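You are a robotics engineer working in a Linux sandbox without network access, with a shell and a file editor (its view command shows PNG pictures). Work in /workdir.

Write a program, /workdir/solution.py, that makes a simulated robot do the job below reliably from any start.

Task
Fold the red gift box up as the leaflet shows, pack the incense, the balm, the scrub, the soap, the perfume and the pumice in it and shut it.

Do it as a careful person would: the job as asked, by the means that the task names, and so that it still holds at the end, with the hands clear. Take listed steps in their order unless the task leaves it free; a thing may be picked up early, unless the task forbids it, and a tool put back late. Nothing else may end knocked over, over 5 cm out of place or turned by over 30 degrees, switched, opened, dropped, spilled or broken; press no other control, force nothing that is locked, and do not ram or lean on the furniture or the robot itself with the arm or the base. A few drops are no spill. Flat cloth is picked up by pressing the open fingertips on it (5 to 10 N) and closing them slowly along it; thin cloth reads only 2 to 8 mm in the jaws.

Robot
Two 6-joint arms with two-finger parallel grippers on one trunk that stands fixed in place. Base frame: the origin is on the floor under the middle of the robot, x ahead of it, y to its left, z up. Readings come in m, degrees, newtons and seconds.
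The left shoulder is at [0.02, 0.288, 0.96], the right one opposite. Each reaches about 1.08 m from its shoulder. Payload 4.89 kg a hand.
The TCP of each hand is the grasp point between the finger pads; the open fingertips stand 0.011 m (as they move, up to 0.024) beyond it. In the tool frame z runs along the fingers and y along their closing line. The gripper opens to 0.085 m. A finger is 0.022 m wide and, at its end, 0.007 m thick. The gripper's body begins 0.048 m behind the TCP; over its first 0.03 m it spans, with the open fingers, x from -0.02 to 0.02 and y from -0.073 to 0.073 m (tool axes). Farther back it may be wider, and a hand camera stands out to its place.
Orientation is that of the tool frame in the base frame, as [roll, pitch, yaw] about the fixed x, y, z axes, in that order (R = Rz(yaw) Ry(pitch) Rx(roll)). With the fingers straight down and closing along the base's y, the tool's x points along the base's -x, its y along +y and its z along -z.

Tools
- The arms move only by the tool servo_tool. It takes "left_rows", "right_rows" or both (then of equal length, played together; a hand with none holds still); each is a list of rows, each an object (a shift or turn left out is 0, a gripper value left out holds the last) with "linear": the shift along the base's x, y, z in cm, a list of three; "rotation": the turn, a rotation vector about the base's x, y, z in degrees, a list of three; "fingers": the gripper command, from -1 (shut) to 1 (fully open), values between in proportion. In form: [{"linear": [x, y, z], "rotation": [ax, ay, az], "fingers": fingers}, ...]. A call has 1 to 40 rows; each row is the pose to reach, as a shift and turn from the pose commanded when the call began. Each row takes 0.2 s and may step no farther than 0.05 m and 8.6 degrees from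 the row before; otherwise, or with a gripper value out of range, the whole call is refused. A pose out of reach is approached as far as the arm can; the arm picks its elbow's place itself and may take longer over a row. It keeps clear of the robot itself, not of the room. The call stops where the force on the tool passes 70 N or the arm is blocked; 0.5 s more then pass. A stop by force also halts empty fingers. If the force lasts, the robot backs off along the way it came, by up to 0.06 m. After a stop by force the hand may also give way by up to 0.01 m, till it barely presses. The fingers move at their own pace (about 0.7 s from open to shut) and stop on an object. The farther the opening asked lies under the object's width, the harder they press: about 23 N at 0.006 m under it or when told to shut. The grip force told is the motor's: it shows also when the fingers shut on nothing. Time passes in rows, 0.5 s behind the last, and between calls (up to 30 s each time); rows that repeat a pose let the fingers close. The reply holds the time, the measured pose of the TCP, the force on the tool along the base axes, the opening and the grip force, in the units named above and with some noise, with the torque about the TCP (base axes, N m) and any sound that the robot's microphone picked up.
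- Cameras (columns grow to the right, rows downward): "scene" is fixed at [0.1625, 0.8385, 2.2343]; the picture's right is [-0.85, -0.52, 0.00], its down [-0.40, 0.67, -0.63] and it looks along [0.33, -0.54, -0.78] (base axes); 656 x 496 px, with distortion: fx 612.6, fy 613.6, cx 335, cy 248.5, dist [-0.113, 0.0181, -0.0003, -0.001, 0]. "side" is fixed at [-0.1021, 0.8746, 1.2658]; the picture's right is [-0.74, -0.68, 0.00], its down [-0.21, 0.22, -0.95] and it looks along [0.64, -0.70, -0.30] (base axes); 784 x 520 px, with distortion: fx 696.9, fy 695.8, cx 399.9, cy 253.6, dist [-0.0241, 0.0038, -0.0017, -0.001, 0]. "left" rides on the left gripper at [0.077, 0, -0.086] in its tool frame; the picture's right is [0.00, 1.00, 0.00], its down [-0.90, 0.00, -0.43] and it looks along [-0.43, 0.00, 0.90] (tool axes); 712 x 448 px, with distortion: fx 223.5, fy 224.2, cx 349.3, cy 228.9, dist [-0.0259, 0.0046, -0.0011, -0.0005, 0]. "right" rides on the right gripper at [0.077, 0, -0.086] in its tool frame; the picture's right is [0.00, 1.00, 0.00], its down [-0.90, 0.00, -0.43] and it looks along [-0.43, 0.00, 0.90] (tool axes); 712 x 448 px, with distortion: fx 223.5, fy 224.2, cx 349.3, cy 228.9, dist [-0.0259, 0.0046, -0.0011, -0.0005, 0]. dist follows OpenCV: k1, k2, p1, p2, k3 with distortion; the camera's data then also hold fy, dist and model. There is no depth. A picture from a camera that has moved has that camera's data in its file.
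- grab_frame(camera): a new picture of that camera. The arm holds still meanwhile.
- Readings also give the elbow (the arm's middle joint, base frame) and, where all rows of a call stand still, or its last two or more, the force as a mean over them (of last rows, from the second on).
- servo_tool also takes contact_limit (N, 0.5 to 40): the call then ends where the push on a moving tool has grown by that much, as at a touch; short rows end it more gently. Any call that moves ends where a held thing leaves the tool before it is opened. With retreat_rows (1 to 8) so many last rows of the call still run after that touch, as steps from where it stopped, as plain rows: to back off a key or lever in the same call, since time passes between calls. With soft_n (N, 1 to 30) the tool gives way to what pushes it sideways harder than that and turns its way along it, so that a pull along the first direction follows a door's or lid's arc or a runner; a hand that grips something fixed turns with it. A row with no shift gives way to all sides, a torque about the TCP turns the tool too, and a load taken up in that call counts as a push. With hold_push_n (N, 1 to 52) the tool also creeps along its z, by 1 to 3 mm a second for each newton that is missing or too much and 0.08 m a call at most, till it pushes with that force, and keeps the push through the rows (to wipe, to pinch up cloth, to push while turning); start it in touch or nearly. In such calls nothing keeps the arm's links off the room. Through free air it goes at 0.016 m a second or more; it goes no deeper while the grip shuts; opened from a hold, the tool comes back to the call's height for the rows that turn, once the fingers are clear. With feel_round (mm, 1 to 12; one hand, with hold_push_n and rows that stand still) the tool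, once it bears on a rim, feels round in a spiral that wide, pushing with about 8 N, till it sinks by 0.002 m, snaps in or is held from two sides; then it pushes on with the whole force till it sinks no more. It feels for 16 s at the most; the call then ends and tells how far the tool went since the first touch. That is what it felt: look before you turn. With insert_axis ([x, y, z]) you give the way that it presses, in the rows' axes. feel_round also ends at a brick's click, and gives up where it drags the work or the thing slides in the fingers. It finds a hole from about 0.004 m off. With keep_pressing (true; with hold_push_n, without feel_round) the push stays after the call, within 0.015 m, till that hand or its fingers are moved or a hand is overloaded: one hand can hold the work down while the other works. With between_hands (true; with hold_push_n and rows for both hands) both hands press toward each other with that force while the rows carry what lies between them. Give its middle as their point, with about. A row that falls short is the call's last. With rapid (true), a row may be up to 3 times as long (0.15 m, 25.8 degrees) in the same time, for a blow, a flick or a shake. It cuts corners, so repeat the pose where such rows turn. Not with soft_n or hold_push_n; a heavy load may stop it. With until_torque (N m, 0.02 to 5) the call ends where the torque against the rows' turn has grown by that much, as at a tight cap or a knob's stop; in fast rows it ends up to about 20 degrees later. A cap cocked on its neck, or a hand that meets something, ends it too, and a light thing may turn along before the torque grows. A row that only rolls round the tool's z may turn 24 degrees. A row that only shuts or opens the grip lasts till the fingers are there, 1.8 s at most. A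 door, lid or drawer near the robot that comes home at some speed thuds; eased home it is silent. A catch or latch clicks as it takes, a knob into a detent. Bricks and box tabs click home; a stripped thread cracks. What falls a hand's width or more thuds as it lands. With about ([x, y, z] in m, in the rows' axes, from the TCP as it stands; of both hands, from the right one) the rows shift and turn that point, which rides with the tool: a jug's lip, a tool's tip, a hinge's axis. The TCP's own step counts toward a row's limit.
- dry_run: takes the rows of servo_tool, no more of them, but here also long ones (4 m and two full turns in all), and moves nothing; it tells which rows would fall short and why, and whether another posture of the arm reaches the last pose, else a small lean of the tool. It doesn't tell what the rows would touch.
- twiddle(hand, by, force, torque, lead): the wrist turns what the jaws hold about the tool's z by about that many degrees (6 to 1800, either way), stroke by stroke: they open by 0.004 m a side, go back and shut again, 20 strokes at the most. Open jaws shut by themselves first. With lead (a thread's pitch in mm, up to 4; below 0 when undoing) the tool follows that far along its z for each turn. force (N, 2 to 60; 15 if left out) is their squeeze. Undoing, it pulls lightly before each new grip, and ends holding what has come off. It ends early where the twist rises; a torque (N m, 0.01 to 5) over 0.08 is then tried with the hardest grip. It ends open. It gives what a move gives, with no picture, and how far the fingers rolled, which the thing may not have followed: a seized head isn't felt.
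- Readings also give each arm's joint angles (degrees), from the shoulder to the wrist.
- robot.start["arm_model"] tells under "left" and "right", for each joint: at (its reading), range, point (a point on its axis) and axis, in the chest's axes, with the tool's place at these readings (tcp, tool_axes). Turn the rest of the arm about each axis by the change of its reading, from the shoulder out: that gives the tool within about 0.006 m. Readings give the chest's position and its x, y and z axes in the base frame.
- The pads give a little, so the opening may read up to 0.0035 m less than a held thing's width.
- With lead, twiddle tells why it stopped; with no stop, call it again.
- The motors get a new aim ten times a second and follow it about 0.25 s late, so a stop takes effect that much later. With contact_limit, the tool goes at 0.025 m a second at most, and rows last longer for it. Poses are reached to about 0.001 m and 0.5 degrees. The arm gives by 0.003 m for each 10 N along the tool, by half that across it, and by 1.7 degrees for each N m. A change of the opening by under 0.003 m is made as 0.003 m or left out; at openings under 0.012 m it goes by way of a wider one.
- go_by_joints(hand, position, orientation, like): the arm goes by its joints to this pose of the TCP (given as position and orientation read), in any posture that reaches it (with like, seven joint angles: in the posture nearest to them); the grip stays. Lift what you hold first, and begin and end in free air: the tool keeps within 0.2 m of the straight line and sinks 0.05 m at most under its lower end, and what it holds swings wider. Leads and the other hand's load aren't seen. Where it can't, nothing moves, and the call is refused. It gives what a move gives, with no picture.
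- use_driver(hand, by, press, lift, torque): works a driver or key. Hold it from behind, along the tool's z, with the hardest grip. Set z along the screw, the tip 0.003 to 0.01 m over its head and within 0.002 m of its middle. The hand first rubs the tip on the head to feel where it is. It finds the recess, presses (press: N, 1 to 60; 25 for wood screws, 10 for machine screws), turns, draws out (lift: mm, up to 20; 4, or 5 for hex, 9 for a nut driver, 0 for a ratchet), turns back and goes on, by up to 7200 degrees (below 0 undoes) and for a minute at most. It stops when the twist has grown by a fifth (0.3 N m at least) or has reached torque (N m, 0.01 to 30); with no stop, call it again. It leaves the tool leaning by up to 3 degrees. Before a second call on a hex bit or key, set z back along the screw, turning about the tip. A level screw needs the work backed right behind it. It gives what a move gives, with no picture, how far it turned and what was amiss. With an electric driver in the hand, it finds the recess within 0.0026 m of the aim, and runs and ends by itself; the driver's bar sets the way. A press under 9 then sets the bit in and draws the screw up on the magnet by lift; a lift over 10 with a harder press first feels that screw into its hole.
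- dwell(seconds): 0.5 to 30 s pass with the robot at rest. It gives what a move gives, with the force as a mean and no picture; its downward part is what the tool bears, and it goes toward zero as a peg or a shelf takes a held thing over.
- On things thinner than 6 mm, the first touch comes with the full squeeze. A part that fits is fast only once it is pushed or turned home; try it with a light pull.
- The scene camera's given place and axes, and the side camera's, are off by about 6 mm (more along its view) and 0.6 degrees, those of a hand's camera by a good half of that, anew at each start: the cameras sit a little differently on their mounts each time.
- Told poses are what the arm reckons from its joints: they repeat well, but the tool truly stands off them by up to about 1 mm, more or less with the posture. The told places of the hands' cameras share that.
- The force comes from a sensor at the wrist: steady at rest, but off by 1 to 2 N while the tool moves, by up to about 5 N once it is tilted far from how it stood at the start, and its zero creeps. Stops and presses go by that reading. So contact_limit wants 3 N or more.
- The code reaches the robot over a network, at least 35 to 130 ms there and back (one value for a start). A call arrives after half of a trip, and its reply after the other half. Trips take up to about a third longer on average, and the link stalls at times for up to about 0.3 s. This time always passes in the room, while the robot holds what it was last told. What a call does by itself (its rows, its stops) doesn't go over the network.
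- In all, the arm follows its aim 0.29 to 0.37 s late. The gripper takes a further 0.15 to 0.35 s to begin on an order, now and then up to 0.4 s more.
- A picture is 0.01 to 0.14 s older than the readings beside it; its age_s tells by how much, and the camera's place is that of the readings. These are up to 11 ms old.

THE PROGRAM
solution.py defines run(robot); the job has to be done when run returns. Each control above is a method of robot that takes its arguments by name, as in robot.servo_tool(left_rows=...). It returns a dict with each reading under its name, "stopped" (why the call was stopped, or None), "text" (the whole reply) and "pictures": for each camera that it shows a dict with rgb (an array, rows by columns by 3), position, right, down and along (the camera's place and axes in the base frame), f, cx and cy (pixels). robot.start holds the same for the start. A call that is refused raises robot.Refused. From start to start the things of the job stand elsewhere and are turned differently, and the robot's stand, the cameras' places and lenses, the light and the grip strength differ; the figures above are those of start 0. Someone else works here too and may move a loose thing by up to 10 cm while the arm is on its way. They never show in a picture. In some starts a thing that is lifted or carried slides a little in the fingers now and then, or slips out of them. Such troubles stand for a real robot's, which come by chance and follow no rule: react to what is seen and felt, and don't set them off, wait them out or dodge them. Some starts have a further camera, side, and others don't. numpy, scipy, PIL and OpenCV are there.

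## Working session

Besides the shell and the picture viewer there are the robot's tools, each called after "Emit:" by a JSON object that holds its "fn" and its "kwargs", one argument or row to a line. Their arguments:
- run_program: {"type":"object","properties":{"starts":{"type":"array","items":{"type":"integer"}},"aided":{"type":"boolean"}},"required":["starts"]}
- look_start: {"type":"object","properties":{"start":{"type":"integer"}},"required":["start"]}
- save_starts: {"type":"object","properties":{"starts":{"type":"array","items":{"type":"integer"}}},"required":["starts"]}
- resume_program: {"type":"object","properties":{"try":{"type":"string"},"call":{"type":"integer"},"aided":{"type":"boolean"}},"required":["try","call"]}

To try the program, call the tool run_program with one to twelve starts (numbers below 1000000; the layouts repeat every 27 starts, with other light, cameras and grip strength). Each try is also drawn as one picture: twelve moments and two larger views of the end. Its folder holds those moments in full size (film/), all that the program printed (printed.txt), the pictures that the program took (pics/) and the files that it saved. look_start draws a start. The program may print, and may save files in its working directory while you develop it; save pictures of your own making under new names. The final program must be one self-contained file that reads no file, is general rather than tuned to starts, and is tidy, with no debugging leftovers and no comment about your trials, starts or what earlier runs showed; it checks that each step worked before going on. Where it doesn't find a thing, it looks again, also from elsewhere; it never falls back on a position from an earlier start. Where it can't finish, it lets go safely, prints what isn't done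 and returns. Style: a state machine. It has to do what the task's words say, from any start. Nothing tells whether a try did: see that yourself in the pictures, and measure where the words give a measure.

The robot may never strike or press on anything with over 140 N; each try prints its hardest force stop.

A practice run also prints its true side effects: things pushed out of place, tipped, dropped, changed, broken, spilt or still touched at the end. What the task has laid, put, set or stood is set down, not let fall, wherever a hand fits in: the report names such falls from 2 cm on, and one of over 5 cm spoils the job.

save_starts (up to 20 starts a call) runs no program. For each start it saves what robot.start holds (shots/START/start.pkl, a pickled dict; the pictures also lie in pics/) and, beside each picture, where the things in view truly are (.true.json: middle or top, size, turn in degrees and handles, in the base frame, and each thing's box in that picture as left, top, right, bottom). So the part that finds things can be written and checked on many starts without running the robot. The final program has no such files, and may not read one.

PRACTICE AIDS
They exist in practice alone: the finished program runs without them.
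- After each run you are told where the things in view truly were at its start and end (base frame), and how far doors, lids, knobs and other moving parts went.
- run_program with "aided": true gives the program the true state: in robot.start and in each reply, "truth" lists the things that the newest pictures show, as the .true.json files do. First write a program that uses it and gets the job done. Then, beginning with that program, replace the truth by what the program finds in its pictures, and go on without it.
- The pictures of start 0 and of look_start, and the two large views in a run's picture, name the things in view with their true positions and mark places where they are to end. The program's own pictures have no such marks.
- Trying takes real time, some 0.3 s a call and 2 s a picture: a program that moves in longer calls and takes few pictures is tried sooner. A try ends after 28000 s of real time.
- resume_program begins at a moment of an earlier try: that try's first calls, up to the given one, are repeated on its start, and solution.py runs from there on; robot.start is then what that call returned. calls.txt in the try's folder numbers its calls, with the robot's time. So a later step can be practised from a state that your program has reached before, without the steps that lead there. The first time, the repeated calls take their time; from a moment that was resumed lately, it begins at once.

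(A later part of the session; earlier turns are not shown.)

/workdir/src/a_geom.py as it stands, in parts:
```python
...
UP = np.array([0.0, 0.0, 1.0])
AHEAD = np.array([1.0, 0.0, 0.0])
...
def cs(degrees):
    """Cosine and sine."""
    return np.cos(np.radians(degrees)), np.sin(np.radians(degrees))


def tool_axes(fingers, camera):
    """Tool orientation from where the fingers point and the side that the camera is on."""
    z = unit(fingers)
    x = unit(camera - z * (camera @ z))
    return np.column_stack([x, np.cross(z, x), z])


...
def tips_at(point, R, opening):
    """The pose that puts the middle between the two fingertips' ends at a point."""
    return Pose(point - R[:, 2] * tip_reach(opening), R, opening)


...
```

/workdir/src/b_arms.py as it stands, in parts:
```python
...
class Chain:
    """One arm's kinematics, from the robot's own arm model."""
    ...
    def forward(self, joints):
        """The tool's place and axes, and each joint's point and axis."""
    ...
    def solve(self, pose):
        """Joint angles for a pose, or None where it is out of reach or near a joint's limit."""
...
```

Emit:
{"fn": "run_program", "kwargs": {
  "starts": [224,225,226,227,228,229,230,231,232,233,234,235]
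}}

```text
start 224: the program ran to its end; ended at 1094 s after 486 calls; force stops 0; side effects: none; picture: runs/056_start224/film.png
truly, at the start (base frame, m): red gift box middle [0.776, -0.087, 0.741], turned -25.0 degrees; incense middle [0.662, 0.143, 0.751], turned -117.0 degrees; red gift box inside top [0.777, -0.085, 0.743], turned -25.0 degrees; balm middle [0.773, 0.338, 0.751], turned 97.0 degrees; scrub middle [0.951, 0.249, 0.751], turned 89.0 degrees; soap middle [0.876, -0.48, 0.75], turned 102.0 degrees; perfume middle [0.71, -0.438, 0.751], turned -9.0 degrees; pumice middle [0.873, -0.356, 0.749], turned 62.0 degrees; red gift box left lid wing middle [0.759, 0.153, 0.741], turned to 0.0 degrees (shut 90.0, open 0.0); red gift box left back ear middle [0.706, 0.062, 0.741], turned to 0.0 degrees (shut 90.0, open 0.0); red gift box inner wall middle [0.709, -0.234, 0.741], turned to -0.0 degrees (shut 90.0, open 0.0); red gift box wall top middle [0.72, -0.209, 0.741], turned to -0.0 degrees (shut 90.0, open 0.0); red gift box left front ear middle [0.617, -0.132, 0.741], turned to -0.0 degrees (shut 90.0, open 0.0); red gift box front wall middle [0.732, -0.184, 0.741], turned to -0.0 degrees (shut 90.0, open 0.0); red gift box lid middle [0.863, 0.101, 0.741], turned to 0.0 degrees (shut 90.0, open 0.0); red gift box left side middle [0.661, -0.034, 0.741], turned to 0.0 degrees (shut 90.0, open 0.0)
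truly, at the end (base frame, m): red gift box middle [0.703, -0.04, 0.741], turned 0.0 degrees; incense middle [0.758, -0.016, 0.754], turned -117.0 degrees; red gift box inside top [0.703, -0.038, 0.743], turned 0.0 degrees; balm middle [0.703, -0.009, 0.754], turned 98.0 degrees; scrub middle [0.646, -0.017, 0.754], turned 90.0 degrees; soap middle [0.751, -0.074, 0.753], turned 90.0 degrees; perfume middle [0.702, -0.072, 0.754], turned -90.0 degrees; pumice middle [0.652, -0.073, 0.752], turned -89.0 degrees; red gift box wall top middle [0.703, -0.118, 0.79], turned to 91.0 degrees (shut 90.0, open 0.0); red gift box front wall middle [0.703, -0.122, 0.766], turned to 89.4 degrees (shut 90.0, open 0.0); red gift box lid flap middle [0.703, -0.11, 0.77], turned to 86.9 degrees (shut 90.0, open 0.0); red gift box inner wall middle [0.703, -0.115, 0.766], turned to 88.2 degrees (shut 90.0, open 0.0); red gift box right front ear middle [0.775, -0.118, 0.766], turned to 89.6 degrees (shut 90.0, open 0.0); red gift box left front ear middle [0.63, -0.118, 0.766], turned to 89.6 degrees (shut 90.0, open 0.0)
truly, parts that move: red gift box left lid wing turns from 90 (shut) to 0 (open) degrees: 0 at the start, -1 to 172 on the way, 89.9 at the end; red gift box left back ear turns from 90 (shut) to 0 (open) degrees: 0 at the start, -31.8 to 166.8 on the way, 89.4 at the end; red gift box inner wall turns from 90 (shut) to 0 (open) degrees: -0 at the start, -0 to 110.9 on the way, 88.2 at the end; red gift box wall top turns from 90 (shut) to 0 (open) degrees: -0 at the start, -0 to 95.1 on the way, 91 at the end; red gift box left front ear turns from 90 (shut) to 0 (open) degrees: -0 at the start, -31.8 to 165.5 on the way, 89.6 at the end; red gift box front wall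 turns from 90 (shut) to 0 (open) degrees: -0 at the start, -0.1 to 90.5 on the way, 89.4 at the end; red gift box lid turns from 90 (shut) to 0 (open) degrees: 0 at the start, -0.7 to 92.8 on the way, 92.8 at the end; red gift box left side turns from 90 (shut) to 0 (open) degrees: 0 at the start, 0 to 148.4 on the way, 89.5 at the end
Done: the box is folded, packed and shut.

start 225: the program ran to its end; ended at 1074 s after 473 calls; force stops 0; side effects: none; picture: runs/056_start225/film.png
truly, at the start (base frame, m): red gift box middle [0.806, -0.019, 0.741], turned 150.0 degrees; incense middle [0.683, 0.325, 0.751], turned -57.0 degrees; red gift box inside top [0.806, -0.02, 0.743], turned 150.0 degrees; balm middle [0.983, 0.338, 0.751], turned 30.0 degrees; scrub middle [0.874, 0.262, 0.751], turned 32.0 degrees; soap middle [0.728, -0.485, 0.75], turned -75.0 degrees; perfume middle [0.627, -0.371, 0.751], turned -7.0 degrees; pumice middle [0.811, -0.415, 0.749], turned 91.0 degrees; red gift box lid flap middle [0.656, -0.283, 0.741], turned to 0.0 degrees (shut 90.0, open 0.0); red gift box lid middle [0.704, -0.199, 0.741], turned to 0.0 degrees (shut 90.0, open 0.0); red gift box left lid wing middle [0.803, -0.259, 0.741], turned to 0.0 degrees (shut 90.0, open 0.0); red gift box right lid wing middle [0.602, -0.144, 0.741], turned to 0.0 degrees (shut 90.0, open 0.0); red gift box back wall middle [0.754, -0.111, 0.741], turned to -0.0 degrees (shut 90.0, open 0.0); red gift box left back ear middle [0.864, -0.173, 0.741], turned to 0.0 degrees (shut 90.0, open 0.0); red gift box right back ear middle [0.645, -0.048, 0.741], turned to 0.0 degrees (shut 90.0, open 0.0)
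truly, at the end (base frame, m): red gift box middle [0.702, 0.04, 0.741], turned -180.0 degrees; incense middle [0.756, 0.016, 0.754], turned 123.0 degrees; red gift box inside top [0.702, 0.038, 0.743], turned -180.0 degrees; balm middle [0.7, 0.009, 0.754], turned -149.0 degrees; scrub middle [0.646, 0.016, 0.754], turned -147.0 degrees; soap middle [0.75, 0.074, 0.753], turned 90.0 degrees; perfume middle [0.701, 0.072, 0.754], turned 90.0 degrees; pumice middle [0.651, 0.073, 0.752], turned 90.0 degrees; red gift box wall top middle [0.702, 0.118, 0.79], turned to 92.1 degrees (shut 90.0, open 0.0); red gift box front wall middle [0.702, 0.122, 0.766], turned to 89.4 degrees (shut 90.0, open 0.0); red gift box lid flap middle [0.702, 0.11, 0.769], turned to 86.8 degrees (shut 90.0, open 0.0); red gift box inner wall middle [0.702, 0.115, 0.766], turned to 87.0 degrees (shut 90.0, open 0.0); red gift box left front ear middle [0.774, 0.118, 0.766], turned to 89.6 degrees (shut 90.0, open 0.0); red gift box right front ear middle [0.629, 0.118, 0.766], turned to 89.6 degrees (shut 90.0, open 0.0)
truly, parts that move: red gift box lid flap turns from 90 (shut) to 0 (open) degrees: 0 at the start, 0 to 104.6 on the way, 86.8 at the end; red gift box lid turns from 90 (shut) to 0 (open) degrees: 0 at the start, -0.1 to 92.9 on the way, 92.9 at the end; red gift box left lid wing turns from 90 (shut) to 0 (open) degrees: 0 at the start, 0 to 172 on the way, 91.7 at the end; red gift box right lid wing turns from 90 (shut) to 0 (open) degrees: 0 at the start, 0 to 172 on the way, 90.1 at the end; red gift box back wall turns from 90 (shut) to 0 (open) degrees: -0 at the start, -0.1 to 90.5 on the way, 87.4 at the end; red gift box left back ear turns from 90 (shut) to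 0 (open) degrees: 0 at the start, -18.9 to 167.4 on the way, 89.5 at the end; red gift box right back ear turns from 90 (shut) to 0 (open) degrees: 0 at the start, -30.5 to 167.3 on the way, 89.4 at the end; red gift box right side turns from 90 (shut) to 0 (open) degrees: 0 at the start, -0.6 to 148 on the way, 89.7 at the end
Trouble in finding the box and the six things: the table's edge is not in sight
Trouble in finding the box and the six things: the table's edge is not in sight
Done: the box is folded, packed and shut.

start 226: the program ran to its end; ended at 1099 s after 473 calls; force stops 0; side effects: none; picture: runs/056_start226/film.png
truly, at the start (base frame, m): red gift box middle [0.757, -0.048, 0.741], turned -178.0 degrees; incense middle [0.99, 0.283, 0.751], turned -175.0 degrees; red gift box inside top [0.757, -0.05, 0.743], turned -178.0 degrees; balm middle [0.769, 0.198, 0.751], turned 155.0 degrees; scrub middle [0.847, 0.362, 0.751], turned -80.0 degrees; soap middle [0.67, -0.426, 0.75], turned 157.0 degrees; perfume middle [0.789, -0.487, 0.751], turned -99.0 degrees; pumice middle [1.013, -0.375, 0.749], turned 123.0 degrees; red gift box right front ear middle [0.628, 0.055, 0.741], turned to -0.0 degrees (shut 90.0, open 0.0); red gift box inner wall middle [0.752, 0.113, 0.741], turned to -0.0 degrees (shut 90.0, open 0.0); door middle [0.0, -0.722, 0.999], turned to 0.0 degrees (shut 0.0, open 100.0); red gift box wall top middle [0.753, 0.086, 0.741], turned to -0.0 degrees (shut 90.0, open 0.0); red gift box front wall middle [0.754, 0.058, 0.741], turned to -0.0 degrees (shut 90.0, open 0.0); red gift box right side middle [0.631, -0.052, 0.741], turned to 0.0 degrees (shut 90.0, open 0.0); red gift box left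 front ear middle [0.88, 0.063, 0.741], turned to -0.0 degrees (shut 90.0, open 0.0); red gift box right back ear middle [0.635, -0.158, 0.741], turned to 0.0 degrees (shut 90.0, open 0.0)
truly, at the end (base frame, m): red gift box middle [0.754, 0.042, 0.741], turned -180.0 degrees; incense middle [0.811, 0.02, 0.754], turned -175.0 degrees; red gift box inside top [0.754, 0.04, 0.743], turned -180.0 degrees; balm middle [0.756, 0.012, 0.754], turned -25.0 degrees; scrub middle [0.702, 0.02, 0.754], turned 99.0 degrees; soap middle [0.805, 0.076, 0.753], turned -90.0 degrees; perfume middle [0.756, 0.074, 0.754], turned -90.0 degrees; pumice middle [0.708, 0.075, 0.752], turned 89.0 degrees; red gift box wall top middle [0.754, 0.12, 0.79], turned to 91.1 degrees (shut 90.0, open 0.0); red gift box front wall middle [0.754, 0.124, 0.766], turned to 89.4 degrees (shut 90.0, open 0.0); red gift box lid flap middle [0.754, 0.112, 0.77], turned to 86.9 degrees (shut 90.0, open 0.0); red gift box right front ear middle [0.681, 0.12, 0.766], turned to 89.6 degrees (shut 90.0, open 0.0); red gift box inner wall middle [0.754, 0.117, 0.766], turned to 88.0 degrees (shut 90.0, open 0.0); red gift box left front ear middle [0.826, 0.121, 0.766], turned to 89.6 degrees (shut 90.0, open 0.0)
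truly, parts that move: red gift box right front ear turns from 90 (shut) to 0 (open) degrees: -0 at the start, -36.7 to 166.7 on the way, 89.6 at the end; red gift box inner wall turns from 90 (shut) to 0 (open) degrees: -0 at the start, -0 to 110.7 on the way, 88 at the end; door turns from 0 (shut) to 100 (open) degrees: 0 at the start, 0 to 0 on the way, 0 at the end; red gift box wall top turns from 90 (shut) to 0 (open) degrees: -0 at the start, -0 to 95.1 on the way, 91.1 at the end; red gift box front wall turns from 90 (shut) to 0 (open) degrees: -0 at the start, -0.1 to 91.5 on the way, 89.4 at the end; red gift box right side turns from 90 (shut) to 0 (open) degrees: 0 at the start, 0 to 149.7 on the way, 89.6 at the end; red gift box left front ear turns from 90 (shut) to 0 (open) degrees: -0 at the start, -21.2 to 167.6 on the way, 89.6 at the end; red gift box right back ear turns from 90 (shut) to 0 (open) degrees: 0 at the start, -36.6 to 165.1 on the way, 89.4 at the end
Trouble in packing the six things: stopped in row 6 (right hand): the held thing left the tool; the commanded pose is now the measured one
Done: the box is folded, packed and shut.

start 227: the program ran to its end; ended at 1179 s after 523 calls; force stops 0; side effects: none; picture: runs/056_start227/film.png
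truly, at the start (base frame, m): red gift box middle [0.809, 0.114, 0.741], turned 160.0 degrees; incense middle [0.8, 0.36, 0.751], turned -167.0 degrees; red gift box inside top [0.809, 0.113, 0.743], turned 160.0 degrees; balm middle [0.992, 0.28, 0.751], turned 6.0 degrees; scrub middle [0.861, 0.445, 0.751], turned -105.0 degrees; soap middle [0.78, -0.459, 0.75], turned 3.0 degrees; perfume middle [0.682, -0.259, 0.751], turned 59.0 degrees; pumice middle [0.942, -0.424, 0.749], turned -123.0 degrees; red gift box lid flap middle [0.705, -0.171, 0.741], turned to 0.0 degrees (shut 90.0, open 0.0); red gift box right lid wing middle [0.628, -0.044, 0.741], turned to 0.0 degrees (shut 90.0, open 0.0); red gift box lid middle [0.738, -0.08, 0.741], turned to 0.0 degrees (shut 90.0, open 0.0); red gift box right back ear middle [0.655, 0.058, 0.741], turned to 0.0 degrees (shut 90.0, open 0.0); red gift box left lid wing middle [0.846, -0.123, 0.741], turned to 0.0 degrees (shut 90.0, open 0.0); red gift box back wall middle [0.773, 0.015, 0.741], turned to -0.0 degrees (shut 90.0, open 0.0)
truly, at the end (base frame, m): red gift box middle [0.754, 0.039, 0.741], turned -180.0 degrees; incense middle [0.811, 0.017, 0.754], turned 13.0 degrees; red gift box inside top [0.754, 0.038, 0.743], turned -180.0 degrees; balm middle [0.756, 0.009, 0.754], turned -175.0 degrees; scrub middle [0.701, 0.017, 0.754], turned 75.0 degrees; soap middle [0.804, 0.075, 0.753], turned -89.0 degrees; perfume middle [0.755, 0.069, 0.754], turned 90.0 degrees; pumice middle [0.706, 0.074, 0.752], turned -90.0 degrees; red gift box wall top middle [0.754, 0.118, 0.79], turned to 91.0 degrees (shut 90.0, open 0.0); red gift box front wall middle [0.754, 0.121, 0.766], turned to 89.4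 degrees (shut 90.0, open 0.0); red gift box right front ear middle [0.682, 0.118, 0.766], turned to 89.6 degrees (shut 90.0, open 0.0); red gift box lid flap middle [0.754, 0.109, 0.77], turned to 86.8 degrees (shut 90.0, open 0.0); red gift box inner wall middle [0.754, 0.114, 0.766], turned to 88.2 degrees (shut 90.0, open 0.0); red gift box left front ear middle [0.826, 0.118, 0.766], turned to 89.6 degrees (shut 90.0, open 0.0)
truly, parts that move: red gift box lid flap turns from 90 (shut) to 0 (open) degrees: 0 at the start, 0 to 102.8 on the way, 86.8 at the end; red gift box right lid wing turns from 90 (shut) to 0 (open) degrees: 0 at the start, 0 to 172 on the way, 91 at the end; red gift box lid turns from 90 (shut) to 0 (open) degrees: 0 at the start, -0.1 to 92.8 on the way, 92.8 at the end; red gift box right back ear turns from 90 (shut) to 0 (open) degrees: 0 at the start, -34.8 to 167.5 on the way, 89.4 at the end; red gift box left lid wing turns from 90 (shut) to 0 (open) degrees: 0 at the start, 0 to 172 on the way, 90.3 at the end; red gift box back wall turns from 90 (shut) to 0 (open) degrees: -0 at the start, -0.1 to 90.5 on the way, 87.4 at the end; red gift box right front ear turns from 90 (shut) to 0 (open) degrees: -0 at the start, -34.9 to 166.7 on the way, 89.6 at the end; red gift box right side turns from 90 (shut) to 0 (open) degrees: 0 at the start, 0 to 149.2 on the way, 89.5 at the end
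Trouble in folding in the lid's flap: the flap stands at 37 degrees
Trouble in folding in the lid's flap: the flap stands at 37 degrees
Trouble in folding in the lid's flap: the flap stands at 37 degrees
Done: the box is folded, packed and shut.

start 228: the program ran to its end; ended at 1096 s after 453 calls; force stops 0; side effects: none; picture: runs/056_start228/film.png
truly, at the start (base frame, m): red gift box middle [0.79, 0.013, 0.741], turned 172.0 degrees; incense middle [0.667, 0.267, 0.751], turned 55.0 degrees; red gift box inside top [0.79, 0.011, 0.743], turned 172.0 degrees; balm middle [0.867, 0.275, 0.751], turned -132.0 degrees; scrub middle [0.829, 0.376, 0.751], turned -58.0 degrees; soap middle [0.63, -0.366, 0.75], turned 133.0 degrees; perfume middle [0.947, -0.225, 0.751], turned -126.0 degrees; pumice middle [0.757, -0.391, 0.749], turned -38.0 degrees; red gift box right lid wing middle [0.645, -0.179, 0.741], turned to 0.0 degrees (shut 90.0, open 0.0); red gift box right front ear middle [0.681, 0.137, 0.741], turned to -0.0 degrees (shut 90.0, open 0.0); red gift box right back ear middle [0.65, -0.074, 0.741], turned to 0.0 degrees (shut 90.0, open 0.0); red gift box lid flap middle [0.746, -0.288, 0.741], turned to 0.0 degrees (shut 90.0, open 0.0); red gift box lid middle [0.76, -0.192, 0.741], turned to 0.0 degrees (shut 90.0, open 0.0); red gift box right side middle [0.665, 0.031, 0.741], turned to 0.0 degrees (shut 90.0, open 0.0); red gift box inner wall middle [0.813, 0.173, 0.741], turned to -0.0 degrees (shut 90.0, open 0.0); red gift box wall top middle [0.809, 0.146, 0.741], turned to -0.0 degrees (shut 90.0, open 0.0)
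truly, at the end (base frame, m): red gift box middle [0.7, 0.039, 0.741], turned -180.0 degrees; incense middle [0.754, 0.015, 0.754], turned -124.0 degrees; red gift box inside top [0.7, 0.037, 0.743], turned -180.0 degrees; balm middle [0.699, 0.007, 0.754], turned 47.0 degrees; scrub middle [0.644, 0.016, 0.754], turned 123.0 degrees; soap middle [0.748, 0.071, 0.753], turned -90.0 degrees; perfume middle [0.699, 0.069, 0.754], turned -90.0 degrees; pumice middle [0.651, 0.072, 0.752], turned 90.0 degrees; red gift box wall top middle [0.7, 0.117, 0.79], turned to 91.2 degrees (shut 90.0, open 0.0); red gift box front wall middle [0.7, 0.12, 0.766], turned to 89.4 degrees (shut 90.0, open 0.0); red gift box lid flap middle [0.7, 0.109, 0.77], turned to 86.9 degrees (shut 90.0, open 0.0); red gift box inner wall middle [0.7, 0.113, 0.766], turned to 88.0 degrees (shut 90.0, open 0.0); red gift box left front ear middle [0.772, 0.117, 0.766], turned to 89.6 degrees (shut 90.0, open 0.0); red gift box right front ear middle [0.628, 0.117, 0.766], turned to 89.6 degrees (shut 90.0, open 0.0)
truly, parts that move: red gift box right lid wing turns from 90 (shut) to 0 (open) degrees: 0 at the start, 0 to 172 on the way, 90.6 at the end; red gift box right front ear turns from 90 (shut) to 0 (open) degrees: -0 at the start, -31.5 to 167.6 on the way, 89.6 at the end; red gift box right back ear turns from 90 (shut) to 0 (open) degrees: 0 at the start, -31.5 to 167.7 on the way, 89.4 at the end; red gift box lid flap turns from 90 (shut) to 0 (open) degrees: 0 at the start, 0 to 105.8 on the way, 86.9 at the end; red gift box lid turns from 90 (shut) to 0 (open) degrees: 0 at the start, -0.7 to 92.8 on the way, 92.8 at the end; red gift box right side turns from 90 (shut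) to 0 (open) degrees: 0 at the start, 0 to 148.3 on the way, 89.5 at the end; red gift box inner wall turns from 90 (shut) to 0 (open) degrees: -0 at the start, -0 to 111.1 on the way, 88 at the end; red gift box wall top turns from 90 (shut) to 0 (open) degrees: -0 at the start, -0 to 95.1 on the way, 91.2 at the end
Done: the box is folded, packed and shut.

start 229: the program ran to its end; ended at 1019 s after 446 calls; force stops 0; side effects: none; picture: runs/056_start229/film.png
truly, at the start (base frame, m): red gift box middle [0.768, -0.119, 0.741], turned 4.0 degrees; incense middle [0.764, 0.436, 0.751], turned -51.0 degrees; red gift box inside top [0.768, -0.117, 0.743], turned 4.0 degrees; balm middle [0.65, 0.372, 0.751], turned 130.0 degrees; scrub middle [0.877, 0.357, 0.751], turned -42.0 degrees; soap middle [0.632, -0.355, 0.75], turned 7.0 degrees; perfume middle [0.792, -0.351, 0.751], turned 33.0 degrees; pumice middle [1.004, -0.407, 0.749], turned -124.0 degrees; red gift box left lid wing middle [0.639, 0.083, 0.741], turned to 0.0 degrees (shut 90.0, open 0.0); red gift box lid flap middle [0.748, 0.184, 0.741], turned to 0.0 degrees (shut 90.0, open 0.0); red gift box left front ear middle [0.649, -0.234, 0.741], turned to -0.0 degrees (shut 90.0, open 0.0); red gift box lid middle [0.754, 0.088, 0.741], turned to 0.0 degrees (shut 90.0, open 0.0); red gift box left side middle [0.642, -0.127, 0.741], turned to 0.0 degrees (shut 90.0, open 0.0); red gift box left back ear middle [0.635, -0.022, 0.741], turned to 0.0 degrees (shut 90.0, open 0.0); red gift box inner wall middle [0.779, -0.28, 0.741], turned to -0.0 degrees (shut 90.0, open 0.0); red gift box wall top middle [0.777, -0.253, 0.741], turned to -0.0 degrees (shut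 90.0, open 0.0)
truly, at the end (base frame, m): red gift box middle [0.701, -0.04, 0.741], turned 0.0 degrees; incense middle [0.755, -0.017, 0.754], turned -52.0 degrees; red gift box inside top [0.701, -0.038, 0.743], turned 0.0 degrees; balm middle [0.7, -0.01, 0.754], turned 131.0 degrees; scrub middle [0.645, -0.018, 0.754], turned -42.0 degrees; soap middle [0.751, -0.073, 0.753], turned -90.0 degrees; perfume middle [0.701, -0.07, 0.754], turned -90.0 degrees; pumice middle [0.652, -0.073, 0.752], turned 90.0 degrees; red gift box wall top middle [0.701, -0.118, 0.79], turned to 91.4 degrees (shut 90.0, open 0.0); red gift box front wall middle [0.701, -0.122, 0.766], turned to 89.4 degrees (shut 90.0, open 0.0); red gift box lid flap middle [0.701, -0.11, 0.77], turned to 86.9 degrees (shut 90.0, open 0.0); red gift box inner wall middle [0.701, -0.115, 0.766], turned to 87.8 degrees (shut 90.0, open 0.0); red gift box right front ear middle [0.773, -0.118, 0.766], turned to 89.6 degrees (shut 90.0, open 0.0); red gift box left front ear middle [0.628, -0.118, 0.766], turned to 89.6 degrees (shut 90.0, open 0.0)
truly, parts that move: red gift box left lid wing turns from 90 (shut) to 0 (open) degrees: 0 at the start, 0 to 172 on the way, 90 at the end; red gift box lid flap turns from 90 (shut) to 0 (open) degrees: 0 at the start, 0 to 104.5 on the way, 86.9 at the end; red gift box left front ear turns from 90 (shut) to 0 (open) degrees: -0 at the start, -32.5 to 164.8 on the way, 89.6 at the end; red gift box lid turns from 90 (shut) to 0 (open) degrees: 0 at the start, -0.8 to 92.7 on the way, 92.7 at the end; red gift box left side turns from 90 (shut) to 0 (open) degrees: 0 at the start, 0 to 148.5 on the way, 89.6 at the end; red gift box left back ear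 turns from 90 (shut) to 0 (open) degrees: 0 at the start, -32.5 to 166.5 on the way, 89.4 at the end; red gift box inner wall turns from 90 (shut) to 0 (open) degrees: -0 at the start, -0 to 110.9 on the way, 87.8 at the end; red gift box wall top turns from 90 (shut) to 0 (open) degrees: -0 at the start, -0 to 95 on the way, 91.4 at the end
Done: the box is folded, packed and shut.

start 230: the program ran to its end; ended at 1196 s after 507 calls; force stops 0; side effects: none; picture: runs/056_start230/film.png
truly, at the start (base frame, m): red gift box middle [0.785, 0.004, 0.741], turned -169.0 degrees; incense middle [0.863, 0.314, 0.751], turned 130.0 degrees; red gift box inside top [0.786, 0.002, 0.743], turned -169.0 degrees; balm middle [0.695, 0.3, 0.751], turned 11.0 degrees; scrub middle [0.77, 0.268, 0.751], turned 143.0 degrees; soap middle [0.786, -0.415, 0.75], turned -86.0 degrees; perfume middle [0.651, -0.388, 0.751], turned 168.0 degrees; pumice middle [1.039, -0.283, 0.749], turned 81.0 degrees; red gift box right front ear middle [0.641, 0.084, 0.741], turned to -0.0 degrees (shut 90.0, open 0.0); red gift box inner wall middle [0.754, 0.162, 0.741], turned to -0.0 degrees (shut 90.0, open 0.0); red gift box wall top middle [0.759, 0.135, 0.741], turned to -0.0 degrees (shut 90.0, open 0.0); red gift box front wall middle [0.764, 0.108, 0.741], turned to -0.0 degrees (shut 90.0, open 0.0); red gift box right lid wing middle [0.713, -0.225, 0.741], turned to 0.0 degrees (shut 90.0, open 0.0); red gift box right back ear middle [0.683, -0.125, 0.741], turned to 0.0 degrees (shut 90.0, open 0.0); red gift box right side middle [0.662, -0.021, 0.741], turned to 0.0 degrees (shut 90.0, open 0.0); red gift box lid middle [0.826, -0.199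, 0.741], turned to 0.0 degrees (shut 90.0, open 0.0)
truly, at the end (base frame, m): red gift box middle [0.701, 0.039, 0.741], turned -180.0 degrees; incense middle [0.756, 0.017, 0.754], turned -45.0 degrees; red gift box inside top [0.701, 0.038, 0.743], turned -180.0 degrees; balm middle [0.702, 0.009, 0.754], turned -170.0 degrees; scrub middle [0.646, 0.016, 0.754], turned -37.0 degrees; soap middle [0.75, 0.073, 0.753], turned 90.0 degrees; perfume middle [0.7, 0.07, 0.754], turned -90.0 degrees; pumice middle [0.652, 0.073, 0.752], turned -90.0 degrees; red gift box wall top middle [0.701, 0.118, 0.79], turned to 90.6 degrees (shut 90.0, open 0.0); red gift box front wall middle [0.701, 0.121, 0.766], turned to 89.4 degrees (shut 90.0, open 0.0); red gift box lid flap middle [0.701, 0.109, 0.77], turned to 86.9 degrees (shut 90.0, open 0.0); red gift box inner wall middle [0.701, 0.114, 0.766], turned to 88.6 degrees (shut 90.0, open 0.0); red gift box left front ear middle [0.773, 0.118, 0.766], turned to 89.6 degrees (shut 90.0, open 0.0); red gift box right front ear middle [0.629, 0.118, 0.766], turned to 89.6 degrees (shut 90.0, open 0.0)
truly, parts that move: red gift box right front ear turns from 90 (shut) to 0 (open) degrees: -0 at the start, -29 to 166.6 on the way, 89.6 at the end; red gift box inner wall turns from 90 (shut) to 0 (open) degrees: -0 at the start, -0 to 112.5 on the way, 88.6 at the end; red gift box wall top turns from 90 (shut) to 0 (open) degrees: -0 at the start, -0 to 94.9 on the way, 90.6 at the end; red gift box front wall turns from 90 (shut) to 0 (open) degrees: -0 at the start, -0.1 to 90.5 on the way, 89.4 at the end; red gift box right lid wing turns from 90 (shut) to 0 (open) degrees: 0 at the start, 0 to 172 on the way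, 90.1 at the end; red gift box right back ear turns from 90 (shut) to 0 (open) degrees: 0 at the start, -29 to 167.4 on the way, 89.4 at the end; red gift box right side turns from 90 (shut) to 0 (open) degrees: 0 at the start, 0 to 147.6 on the way, 89.5 at the end; red gift box lid turns from 90 (shut) to 0 (open) degrees: 0 at the start, -0.8 to 92.7 on the way, 92.7 at the end
Trouble in raising the back wall: the box lies away from its place
Done: the box is folded, packed and shut.

start 231: the program ran to its end; ended at 1048 s after 443 calls; force stops 0; side effects: none; picture: runs/056_start231/film.png
truly, at the start (base frame, m): red gift box middle [0.804, -0.008, 0.741], turned 160.0 degrees; incense middle [0.652, 0.295, 0.751], turned -18.0 degrees; red gift box inside top [0.804, -0.009, 0.743], turned 160.0 degrees; balm middle [0.72, 0.403, 0.751], turned 130.0 degrees; scrub middle [0.858, 0.238, 0.751], turned -156.0 degrees; soap middle [0.764, -0.424, 0.75], turned 68.0 degrees; perfume middle [0.958, -0.438, 0.751], turned 104.0 degrees; pumice middle [0.958, -0.348, 0.749], turned -180.0 degrees; red gift box lid flap middle [0.698, -0.292, 0.741], turned to 0.0 degrees (shut 90.0, open 0.0); red gift box right side middle [0.686, 0.037, 0.741], turned to 0.0 degrees (shut 90.0, open 0.0); red gift box right front ear middle [0.724, 0.137, 0.741], turned to -0.0 degrees (shut 90.0, open 0.0); red gift box right back ear middle [0.649, -0.063, 0.741], turned to 0.0 degrees (shut 90.0, open 0.0); red gift box lid middle [0.732, -0.202, 0.741], turned to 0.0 degrees (shut 90.0, open 0.0); red gift box right lid wing middle [0.622, -0.164, 0.741], turned to 0.0 degrees (shut 90.0, open 0.0); red gift box left lid wing middle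 [0.839, -0.245, 0.741], turned to 0.0 degrees (shut 90.0, open 0.0); red gift box front wall middle [0.841, 0.092, 0.741], turned to -0.0 degrees (shut 90.0, open 0.0)
truly, at the end (base frame, m): red gift box middle [0.702, 0.039, 0.741], turned 180.0 degrees; incense middle [0.756, 0.016, 0.754], turned 161.0 degrees; red gift box inside top [0.702, 0.037, 0.743], turned 180.0 degrees; balm middle [0.701, 0.008, 0.754], turned -49.0 degrees; scrub middle [0.646, 0.017, 0.754], turned 24.0 degrees; soap middle [0.752, 0.072, 0.753], turned 89.0 degrees; perfume middle [0.702, 0.069, 0.754], turned -91.0 degrees; pumice middle [0.652, 0.073, 0.752], turned -90.0 degrees; red gift box wall top middle [0.702, 0.117, 0.79], turned to 91.4 degrees (shut 90.0, open 0.0); red gift box front wall middle [0.702, 0.12, 0.766], turned to 89.4 degrees (shut 90.0, open 0.0); red gift box lid flap middle [0.702, 0.109, 0.77], turned to 86.9 degrees (shut 90.0, open 0.0); red gift box inner wall middle [0.702, 0.113, 0.766], turned to 87.8 degrees (shut 90.0, open 0.0); red gift box left front ear middle [0.774, 0.116, 0.766], turned to 89.6 degrees (shut 90.0, open 0.0); red gift box right front ear middle [0.63, 0.118, 0.766], turned to 89.6 degrees (shut 90.0, open 0.0)
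truly, parts that move: red gift box lid flap turns from 90 (shut) to 0 (open) degrees: 0 at the start, 0 to 107.6 on the way, 86.9 at the end; red gift box right side turns from 90 (shut) to 0 (open) degrees: 0 at the start, 0 to 148.3 on the way, 89.6 at the end; red gift box right front ear turns from 90 (shut) to 0 (open) degrees: -0 at the start, -31.4 to 168 on the way, 89.6 at the end; red gift box right back ear turns from 90 (shut) to 0 (open) degrees: 0 at the start, -31.4 to 166.3 on the way, 89.4 at the end; red gift box lid turns from 90 (shut) to 0 (open) degrees: 0 at the start, -0.7 to 92.7 on the way, 92.7 at the end; red gift box right lid wing turns from 90 (shut) to 0 (open) degrees: 0 at the start, 0 to 172 on the way, 90.5 at the end; red gift box left lid wing turns from 90 (shut) to 0 (open) degrees: 0 at the start, 0 to 172 on the way, 94.5 at the end; red gift box front wall turns from 90 (shut) to 0 (open) degrees: -0 at the start, -0 to 90.6 on the way, 89.4 at the end
Done: the box is folded, packed and shut.

start 232: the program ran to its end; ended at 847 s after 368 calls; force stops 0; side effects: none; picture: runs/056_start232/film.png
truly, at the start (base frame, m): red gift box middle [0.806, -0.034, 0.741], turned -172.0 degrees; incense middle [0.7, 0.209, 0.751], turned 112.0 degrees; red gift box inside top [0.807, -0.036, 0.743], turned -172.0 degrees; balm middle [0.865, 0.267, 0.751], turned 146.0 degrees; scrub middle [0.914, 0.346, 0.751], turned -88.0 degrees; soap middle [0.721, -0.4, 0.75], turned -44.0 degrees; perfume middle [1.069, -0.38, 0.751], turned 165.0 degrees; pumice middle [0.657, -0.32, 0.749], turned -79.0 degrees; red gift box right front ear middle [0.666, 0.055, 0.741], turned to -0.0 degrees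 (shut 90.0, open 0.0); red gift box inner wall middle [0.784, 0.126, 0.741], turned to -0.0 degrees (shut 90.0, open 0.0); red gift box right lid wing middle [0.721, -0.258, 0.741], turned to 0.0 degrees (shut 90.0, open 0.0); red gift box wall top middle [0.787, 0.099, 0.741], turned to -0.0 degrees (shut 90.0, open 0.0); red gift box right back ear middle [0.696, -0.156, 0.741], turned to 0.0 degrees (shut 90.0, open 0.0); red gift box front wall middle [0.791, 0.071, 0.741], turned to -0.0 degrees (shut 90.0, open 0.0); red gift box right side middle [0.681, -0.052, 0.741], turned to 0.0 degrees (shut 90.0, open 0.0); red gift box lid middle [0.835, -0.239, 0.741], turned to 0.0 degrees (shut 90.0, open 0.0)
truly, at the end (base frame, m): red gift box middle [0.644, 0.041, 0.741], turned -179.0 degrees; incense middle [0.701, 0.327, 0.751], turned 113.0 degrees; red gift box inside top [0.644, 0.039, 0.743], turned -179.0 degrees; balm middle [0.865, 0.267, 0.751], turned 146.0 degrees; scrub middle [0.914, 0.346, 0.751], turned -88.0 degrees; soap middle [0.721, -0.4, 0.75], turned -44.0 degrees; perfume middle [1.149, -0.356, 0.751], turned 165.0 degrees; pumice middle [0.644, -0.462, 0.749], turned -78.0 degrees; red gift box lid flap middle [0.647, -0.22, 0.86], turned to 52.0 degrees (shut 90.0, open 0.0); red gift box left lid wing middle [0.742, -0.143, 0.821], turned to 93.8 degrees (shut 90.0, open 0.0); red gift box lid middle [0.646, -0.15, 0.803], turned to -0.6 degrees (shut 90.0, open 0.0); red gift box right lid wing middle [0.549, -0.145, 0.821], turned to 91.3 degrees (shut 90.0, open 0.0); red gift box wall top middle [0.643, 0.119, 0.79], turned to 92.9 degrees (shut 90.0, open 0.0); red gift box left front ear middle [0.715, 0.12, 0.765], turned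 to 89.6 degrees (shut 90.0, open 0.0); red gift box front wall middle [0.643, 0.123, 0.766], turned to 89.4 degrees (shut 90.0, open 0.0); red gift box inner wall middle [0.643, 0.115, 0.766], turned to 86.2 degrees (shut 90.0, open 0.0)
truly, parts that move: red gift box right front ear turns from 90 (shut) to 0 (open) degrees: -0 at the start, -34.3 to 167 on the way, 89.6 at the end; red gift box inner wall turns from 90 (shut) to 0 (open) degrees: -0 at the start, -0 to 113 on the way, 86.2 at the end; red gift box right lid wing turns from 90 (shut) to 0 (open) degrees: 0 at the start, 0 to 172 on the way, 91.3 at the end; red gift box wall top turns from 90 (shut) to 0 (open) degrees: -0 at the start, -0 to 95 on the way, 92.9 at the end; red gift box right back ear turns from 90 (shut) to 0 (open) degrees: 0 at the start, -34.2 to 166.8 on the way, 86.3 at the end; red gift box front wall turns from 90 (shut) to 0 (open) degrees: -0 at the start, -0.1 to 90.9 on the way, 89.4 at the end; red gift box right side turns from 90 (shut) to 0 (open) degrees: 0 at the start, 0 to 149 on the way, 89.5 at the end; red gift box lid turns from 90 (shut) to 0 (open) degrees: 0 at the start, -0.6 to 0.1 on the way, -0.6 at the end
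Trouble in moving things out of the box's way: the perfume is not between the fingers
Trouble in finding the box and the six things: the perfume is not in sight
Trouble in finding the box and the six things: the table's edge is not in sight
Trouble in finding the box and the six things: the perfume is not in sight
Trouble in finding the box and the six things: the perfume is not in sight
Not done: packing the six things; checking that nothing is left out; shutting the lid. Packed: nothing.

start 233: the program ran to its end; ended at 1044 s after 449 calls; force stops 0; side effects: none; picture: runs/056_start233/film.png
truly, at the start (base frame, m): red gift box middle [0.777, 0.057, 0.741], turned 171.0 degrees; incense middle [0.783, 0.298, 0.751], turned -138.0 degrees; red gift box inside top [0.777, 0.056, 0.743], turned 171.0 degrees; balm middle [0.981, 0.271, 0.751], turned 177.0 degrees; scrub middle [0.911, 0.31, 0.751], turned -18.0 degrees; soap middle [0.904, -0.351, 0.75], turned 22.0 degrees; perfume middle [0.716, -0.403, 0.751], turned -126.0 degrees; pumice middle [0.834, -0.347, 0.749], turned -81.0 degrees; red gift box lid flap middle [0.731, -0.243, 0.741], turned to 0.0 degrees (shut 90.0, open 0.0); red gift box lid middle [0.746, -0.148, 0.741], turned to -0.0 degrees (shut 90.0, open 0.0); red gift box right lid wing middle [0.631, -0.133, 0.741], turned to 0.0 degrees (shut 90.0, open 0.0); red gift box left lid wing middle [0.86, -0.168, 0.741], turned to 0.0 degrees (shut 90.0, open 0.0); red gift box back wall middle [0.761, -0.048, 0.741], turned to -0.0 degrees (shut 90.0, open 0.0); red gift box right back ear middle [0.636, -0.028, 0.741], turned to 0.0 degrees (shut 90.0, open 0.0); red gift box left back ear middle [0.886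, -0.066, 0.741], turned to 0.0 degrees (shut 90.0, open 0.0)
truly, at the end (base frame, m): red gift box middle [0.753, 0.041, 0.741], turned -180.0 degrees; incense middle [0.808, 0.017, 0.754], turned 43.0 degrees; red gift box inside top [0.753, 0.039, 0.743], turned -180.0 degrees; balm middle [0.752, 0.01, 0.754], turned -4.0 degrees; scrub middle [0.698, 0.018, 0.754], turned 162.0 degrees; soap middle [0.802, 0.076, 0.753], turned 90.0 degrees; perfume middle [0.753, 0.071, 0.754], turned -90.0 degrees; pumice middle [0.704, 0.076, 0.752], turned 90.0 degrees; red gift box wall top middle [0.752, 0.119, 0.79], turned to 92.0 degrees (shut 90.0, open 0.0); red gift box front wall middle [0.752, 0.123, 0.766], turned to 89.4 degrees (shut 90.0, open 0.0); red gift box lid flap middle [0.752, 0.111, 0.77], turned to 86.9 degrees (shut 90.0, open 0.0); red gift box right front ear middle [0.68, 0.119, 0.766], turned to 89.6 degrees (shut 90.0, open 0.0); red gift box inner wall middle [0.752, 0.116, 0.766], turned to 87.1 degrees (shut 90.0, open 0.0); red gift box left front ear middle [0.824, 0.12, 0.766], turned to 89.6 degrees (shut 90.0, open 0.0)
truly, parts that move: red gift box lid flap turns from 90 (shut) to 0 (open) degrees: 0 at the start, 0 to 108.7 on the way, 86.9 at the end; red gift box lid turns from 90 (shut) to 0 (open) degrees: -0 at the start, -0.7 to 92.8 on the way, 92.8 at the end; red gift box right lid wing turns from 90 (shut) to 0 (open) degrees: 0 at the start, 0 to 172 on the way, 91 at the end; red gift box left lid wing turns from 90 (shut) to 0 (open) degrees: 0 at the start, 0 to 172 on the way, 91.1 at the end; red gift box back wall turns from 90 (shut) to 0 (open) degrees: -0 at the start, -0.1 to 90.5 on the way, 87.4 at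 the end; red gift box right back ear turns from 90 (shut) to 0 (open) degrees: 0 at the start, -31.5 to 166.5 on the way, 89.4 at the end; red gift box left back ear turns from 90 (shut) to 0 (open) degrees: 0 at the start, -18 to 168.8 on the way, 89.5 at the end; red gift box inner wall turns from 90 (shut) to 0 (open) degrees: -0 at the start, -0 to 111.3 on the way, 87.1 at the end
Done: the box is folded, packed and shut.

start 234: the program ran to its end; ended at 1195 s after 513 calls; force stops 0; side effects: none; picture: runs/056_start234/film.png
truly, at the start (base frame, m): red gift box middle [0.759, -0.079, 0.741], turned 180.0 degrees; incense middle [0.832, 0.234, 0.751], turned 176.0 degrees; red gift box inside top [0.758, -0.08, 0.743], turned 180.0 degrees; balm middle [0.958, 0.229, 0.751], turned 142.0 degrees; scrub middle [0.768, 0.16, 0.751], turned 143.0 degrees; soap middle [0.728, -0.611, 0.75], turned 157.0 degrees; perfume middle [0.709, -0.472, 0.751], turned 85.0 degrees; pumice middle [0.809, -0.472, 0.749], turned -106.0 degrees; red gift box right lid wing middle [0.641, -0.288, 0.741], turned to 0.0 degrees (shut 90.0, open 0.0); red gift box lid flap middle [0.756, -0.382, 0.741], turned to 0.0 degrees (shut 90.0, open 0.0); red gift box right front ear middle [0.633, 0.03, 0.741], turned to -0.0 degrees (shut 90.0, open 0.0); red gift box lid middle [0.757, -0.286, 0.741], turned to 0.0 degrees (shut 90.0, open 0.0); red gift box right back ear middle [0.632, -0.183, 0.741], turned to 0.0 degrees (shut 90.0, open 0.0); red gift box inner wall middle [0.76, 0.083, 0.741], turned to -0.0 degrees (shut 90.0, open 0.0); red gift box back wall middle [0.758, -0.185, 0.741], turned to -0.0 degrees (shut 90.0, open 0.0);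 red gift box wall top middle [0.759, 0.056, 0.741], turned to -0.0 degrees (shut 90.0, open 0.0)
truly, at the end (base frame, m): red gift box middle [0.701, 0.039, 0.741], turned -180.0 degrees; incense middle [0.756, 0.016, 0.754], turned -4.0 degrees; red gift box inside top [0.701, 0.037, 0.743], turned -180.0 degrees; balm middle [0.702, 0.008, 0.754], turned -38.0 degrees; scrub middle [0.646, 0.016, 0.754], turned -35.0 degrees; soap middle [0.749, 0.074, 0.753], turned -90.0 degrees; perfume middle [0.7, 0.07, 0.754], turned 90.0 degrees; pumice middle [0.651, 0.072, 0.752], turned -90.0 degrees; red gift box wall top middle [0.701, 0.117, 0.791], turned to 89.6 degrees (shut 90.0, open 0.0); red gift box front wall middle [0.701, 0.121, 0.766], turned to 89.4 degrees (shut 90.0, open 0.0); red gift box lid flap middle [0.701, 0.109, 0.77], turned to 86.8 degrees (shut 90.0, open 0.0); red gift box inner wall middle [0.701, 0.113, 0.766], turned to 89.6 degrees (shut 90.0, open 0.0); red gift box left front ear middle [0.773, 0.117, 0.766], turned to 89.6 degrees (shut 90.0, open 0.0); red gift box right front ear middle [0.628, 0.117, 0.766], turned to 89.6 degrees (shut 90.0, open 0.0)
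truly, parts that move: red gift box right lid wing turns from 90 (shut) to 0 (open) degrees: 0 at the start, 0 to 172 on the way, 90.3 at the end; red gift box lid flap turns from 90 (shut) to 0 (open) degrees: 0 at the start, 0 to 105.3 on the way, 86.8 at the end; red gift box right front ear turns from 90 (shut) to 0 (open) degrees: -0 at the start, -33.2 to 166.9 on the way, 89.6 at the end; red gift box lid turns from 90 (shut) to 0 (open) degrees: 0 at the start, -0.7 to 92.8 on the way, 92.8 at the end; red gift box right back ear turns from 90 (shut) to 0 (open) degrees: 0 at the start, -33.1 to 167.2 on the way, 89.4 at the end; red gift box inner wall turns from 90 (shut) to 0 (open) degrees: -0 at the start, -0 to 110.8 on the way, 89.6 at the end; red gift box back wall turns from 90 (shut) to 0 (open) degrees: -0 at the start, -0 to 90.5 on the way, 87.4 at the end; red gift box wall top turns from 90 (shut) to 0 (open) degrees: -0 at the start, -0.3 to 95 on the way, 89.6 at the end
Trouble in moving things out of the box's way: the scrub is not between the fingers
Trouble in raising the back wall: the box lies away from its place
Done: the box is folded, packed and shut.

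start 235: the program ran to its end; ended at 1019 s after 441 calls; force stops 0; side effects: none; picture: runs/056_start235/film.png
truly, at the start (base frame, m): red gift box middle [0.827, 0.004, 0.741], turned 166.0 degrees; incense middle [0.992, 0.246, 0.751], turned 44.0 degrees; red gift box inside top [0.827, 0.003, 0.743], turned 166.0 degrees; balm middle [0.643, 0.414, 0.751], turned 149.0 degrees; scrub middle [0.787, 0.406, 0.751], turned 14.0 degrees; soap middle [0.794, -0.378, 0.75], turned 30.0 degrees; perfume middle [0.871, -0.474, 0.751], turned -130.0 degrees; pumice middle [0.678, -0.383, 0.749], turned -122.0 degrees; red gift box right front ear middle [0.731, 0.139, 0.741], turned to -0.0 degrees (shut 90.0, open 0.0); red gift box right side middle [0.705, 0.035, 0.741], turned to 0.0 degrees (shut 90.0, open 0.0); red gift box right lid wing middle [0.663, -0.171, 0.741], turned to 0.0 degrees (shut 90.0, open 0.0); red gift box inner wall middle [0.867, 0.161, 0.741], turned to -0.0 degrees (shut 90.0, open 0.0); red gift box wall top middle [0.86, 0.134, 0.741], turned to -0.0 degrees (shut 90.0, open 0.0); red gift box front wall middle [0.853, 0.107, 0.741], turned to -0.0 degrees (shut 90.0, open 0.0); red gift box lid flap middle [0.753, -0.29, 0.741], turned to 0.0 degrees (shut 90.0, open 0.0); red gift box right back ear middle [0.679, -0.067, 0.741], turned to 0.0 degrees (shut 90.0, open 0.0)
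truly, at the end (base frame, m): red gift box middle [0.703, 0.04, 0.741], turned -180.0 degrees; incense middle [0.756, 0.018, 0.754], turned -136.0 degrees; red gift box inside top [0.703, 0.039, 0.743], turned -180.0 degrees; balm middle [0.701, 0.01, 0.754], turned -30.0 degrees; scrub middle [0.647, 0.018, 0.754], turned -166.0 degrees; soap middle [0.752, 0.074, 0.753], turned 90.0 degrees; perfume middle [0.702, 0.071, 0.754], turned -90.0 degrees; pumice middle [0.653, 0.074, 0.752], turned -90.0 degrees; red gift box wall top middle [0.703, 0.119, 0.79], turned to 91.0 degrees (shut 90.0, open 0.0); red gift box front wall middle [0.703, 0.122, 0.766], turned to 89.4 degrees (shut 90.0, open 0.0); red gift box lid flap middle [0.703, 0.111, 0.77], turned to 86.8 degrees (shut 90.0, open 0.0); red gift box inner wall middle [0.703, 0.115, 0.766], turned to 88.2 degrees (shut 90.0, open 0.0); red gift box left front ear middle [0.774, 0.119, 0.766], turned to 89.6 degrees (shut 90.0, open 0.0); red gift box right front ear middle [0.63, 0.119, 0.766], turned to 89.6 degrees (shut 90.0, open 0.0)
truly, parts that move: red gift box right front ear turns from 90 (shut) to 0 (open) degrees: -0 at the start, -30.3 to 168.3 on the way, 89.6 at the end; red gift box right side turns from 90 (shut) to 0 (open) degrees: 0 at the start, 0 to 148 on the way, 89.5 at the end; red gift box right lid wing turns from 90 (shut) to 0 (open) degrees: 0 at the start, 0 to 172 on the way, 90.2 at the end; red gift box inner wall turns from 90 (shut) to 0 (open) degrees: -0 at the start, -0 to 111.1 on the way, 88.2 at the end; red gift box wall top turns from 90 (shut) to 0 (open) degrees: -0 at the start, -0 to 95 on the way, 91 at the end; red gift box front wall turns from 90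 (shut) to 0 (open) degrees: -0 at the start, -0 to 91 on the way, 89.4 at the end; red gift box lid flap turns from 90 (shut) to 0 (open) degrees: 0 at the start, 0 to 107.1 on the way, 86.8 at the end; red gift box right back ear turns from 90 (shut) to 0 (open) degrees: 0 at the start, -30.3 to 166.5 on the way, 89.4 at the end
Done: the box is folded, packed and shut.
```

```bash
cd /workdir
ls runs/056_start232/pics | tr '\n' ' ' | cut -c1-600; echo; ls runs/056_start232/pics | tail -32 | tr '\n' ' '; echo; ls runs/056_start225/pics | head -50| tr '\n' ' '
cd dev; python3 - <<'E'
from lib import *
st=pickle.load(open('/workdir/shots/0/start.pkl','rb'))
m=st['arm_model']['right']; print({k:np.array(v).round(3).tolist() for k,v in m.items()})
ch=Chain(m,st['chest position'])
for lean in range(0,91,10):
    c,s=cs(lean); out=[]
    for camup in (1,-1):
        best=None
        for x in np.arange(0.9,1.3,0.005):
            R=tool_axes(-UP*c+AHEAD*s,camup*(AHEAD*c+UP*s)); j=ch.solve(tips_at(np.array([x,-0.356,0.75]),R,0.03))
            if j is not None and j[2]>14: best=x,j.round(0),ch.forward(j)[2][3:,2].round(3)
        out.append(best)
    print(lean,out)
E
```

```text
000_left.json 000_left.png 000_right.json 000_right.png 000_scene.json 000_scene.png 000_side.json 000_side.png 002_left.json 002_left.png 003_right.json 003_right.png 014_left.json 014_left.png 015_right.json 015_right.png 016_scene.json 016_scene.png 020_left.json 020_left.png 038_right.json 038_right.png 048_left.json 048_left.png 049_right.json 049_right.png 052_left.json 052_left.png 053_right.json 053_right.png 054_scene.json 054_scene.png 058_right.json 058_right.png 061_right.json 061_right.png 076_left.json 076_left.png 077_right.json 077_right.png 079_left.json 079_left.png 080_right

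368_right.json 368_right.png 374_right.json 374_right.png 392_left.json 392_left.png 393_right.json 393_right.png 400_left.json 400_left.png 401_right.json 401_right.png 404_left.json 404_left.png 405_right.json 405_right.png 407_left.json 407_left.png 408_right.json 408_right.png 409_scene.json 409_scene.png 411_left.json 411_left.png 412_right.json 412_right.png 414_left.json 414_left.png 415_right.json 415_right.png 416_scene.json 416_scene.png 
000_left.json 000_left.png 000_right.json 000_right.png 000_scene.json 000_scene.png 000_side.json 000_side.png 002_left.json 002_left.png 003_right.json 003_right.png 014_left.json 014_left.png 015_right.json 015_right.png 017_left.json 017_left.png 018_right.json 018_right.png 029_left.json 029_left.png 030_right.json 030_right.png 032_left.json 032_left.png 033_right.json 033_right.png 044_left.json 044_left.png 045_right.json 045_right.png 046_scene.json 046_scene.png 065_left.json 065_left.png 066_right.json 066_right.png 082_left.json 082_left.png 083_right.json 083_right.png 099_left.json 099_left.png 100_right.json 100_right.png 103_left.json 103_left.png 104_right.json 104_right.png Traceback (most recent call last):
  File "<stdin>", line 3, in <module>
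numpy._core._exceptions._UFuncOutputCastingError: Cannot cast ufunc 'multiply' output from dtype('float64') to dtype('bool') with casting rule 'same_kind'
```

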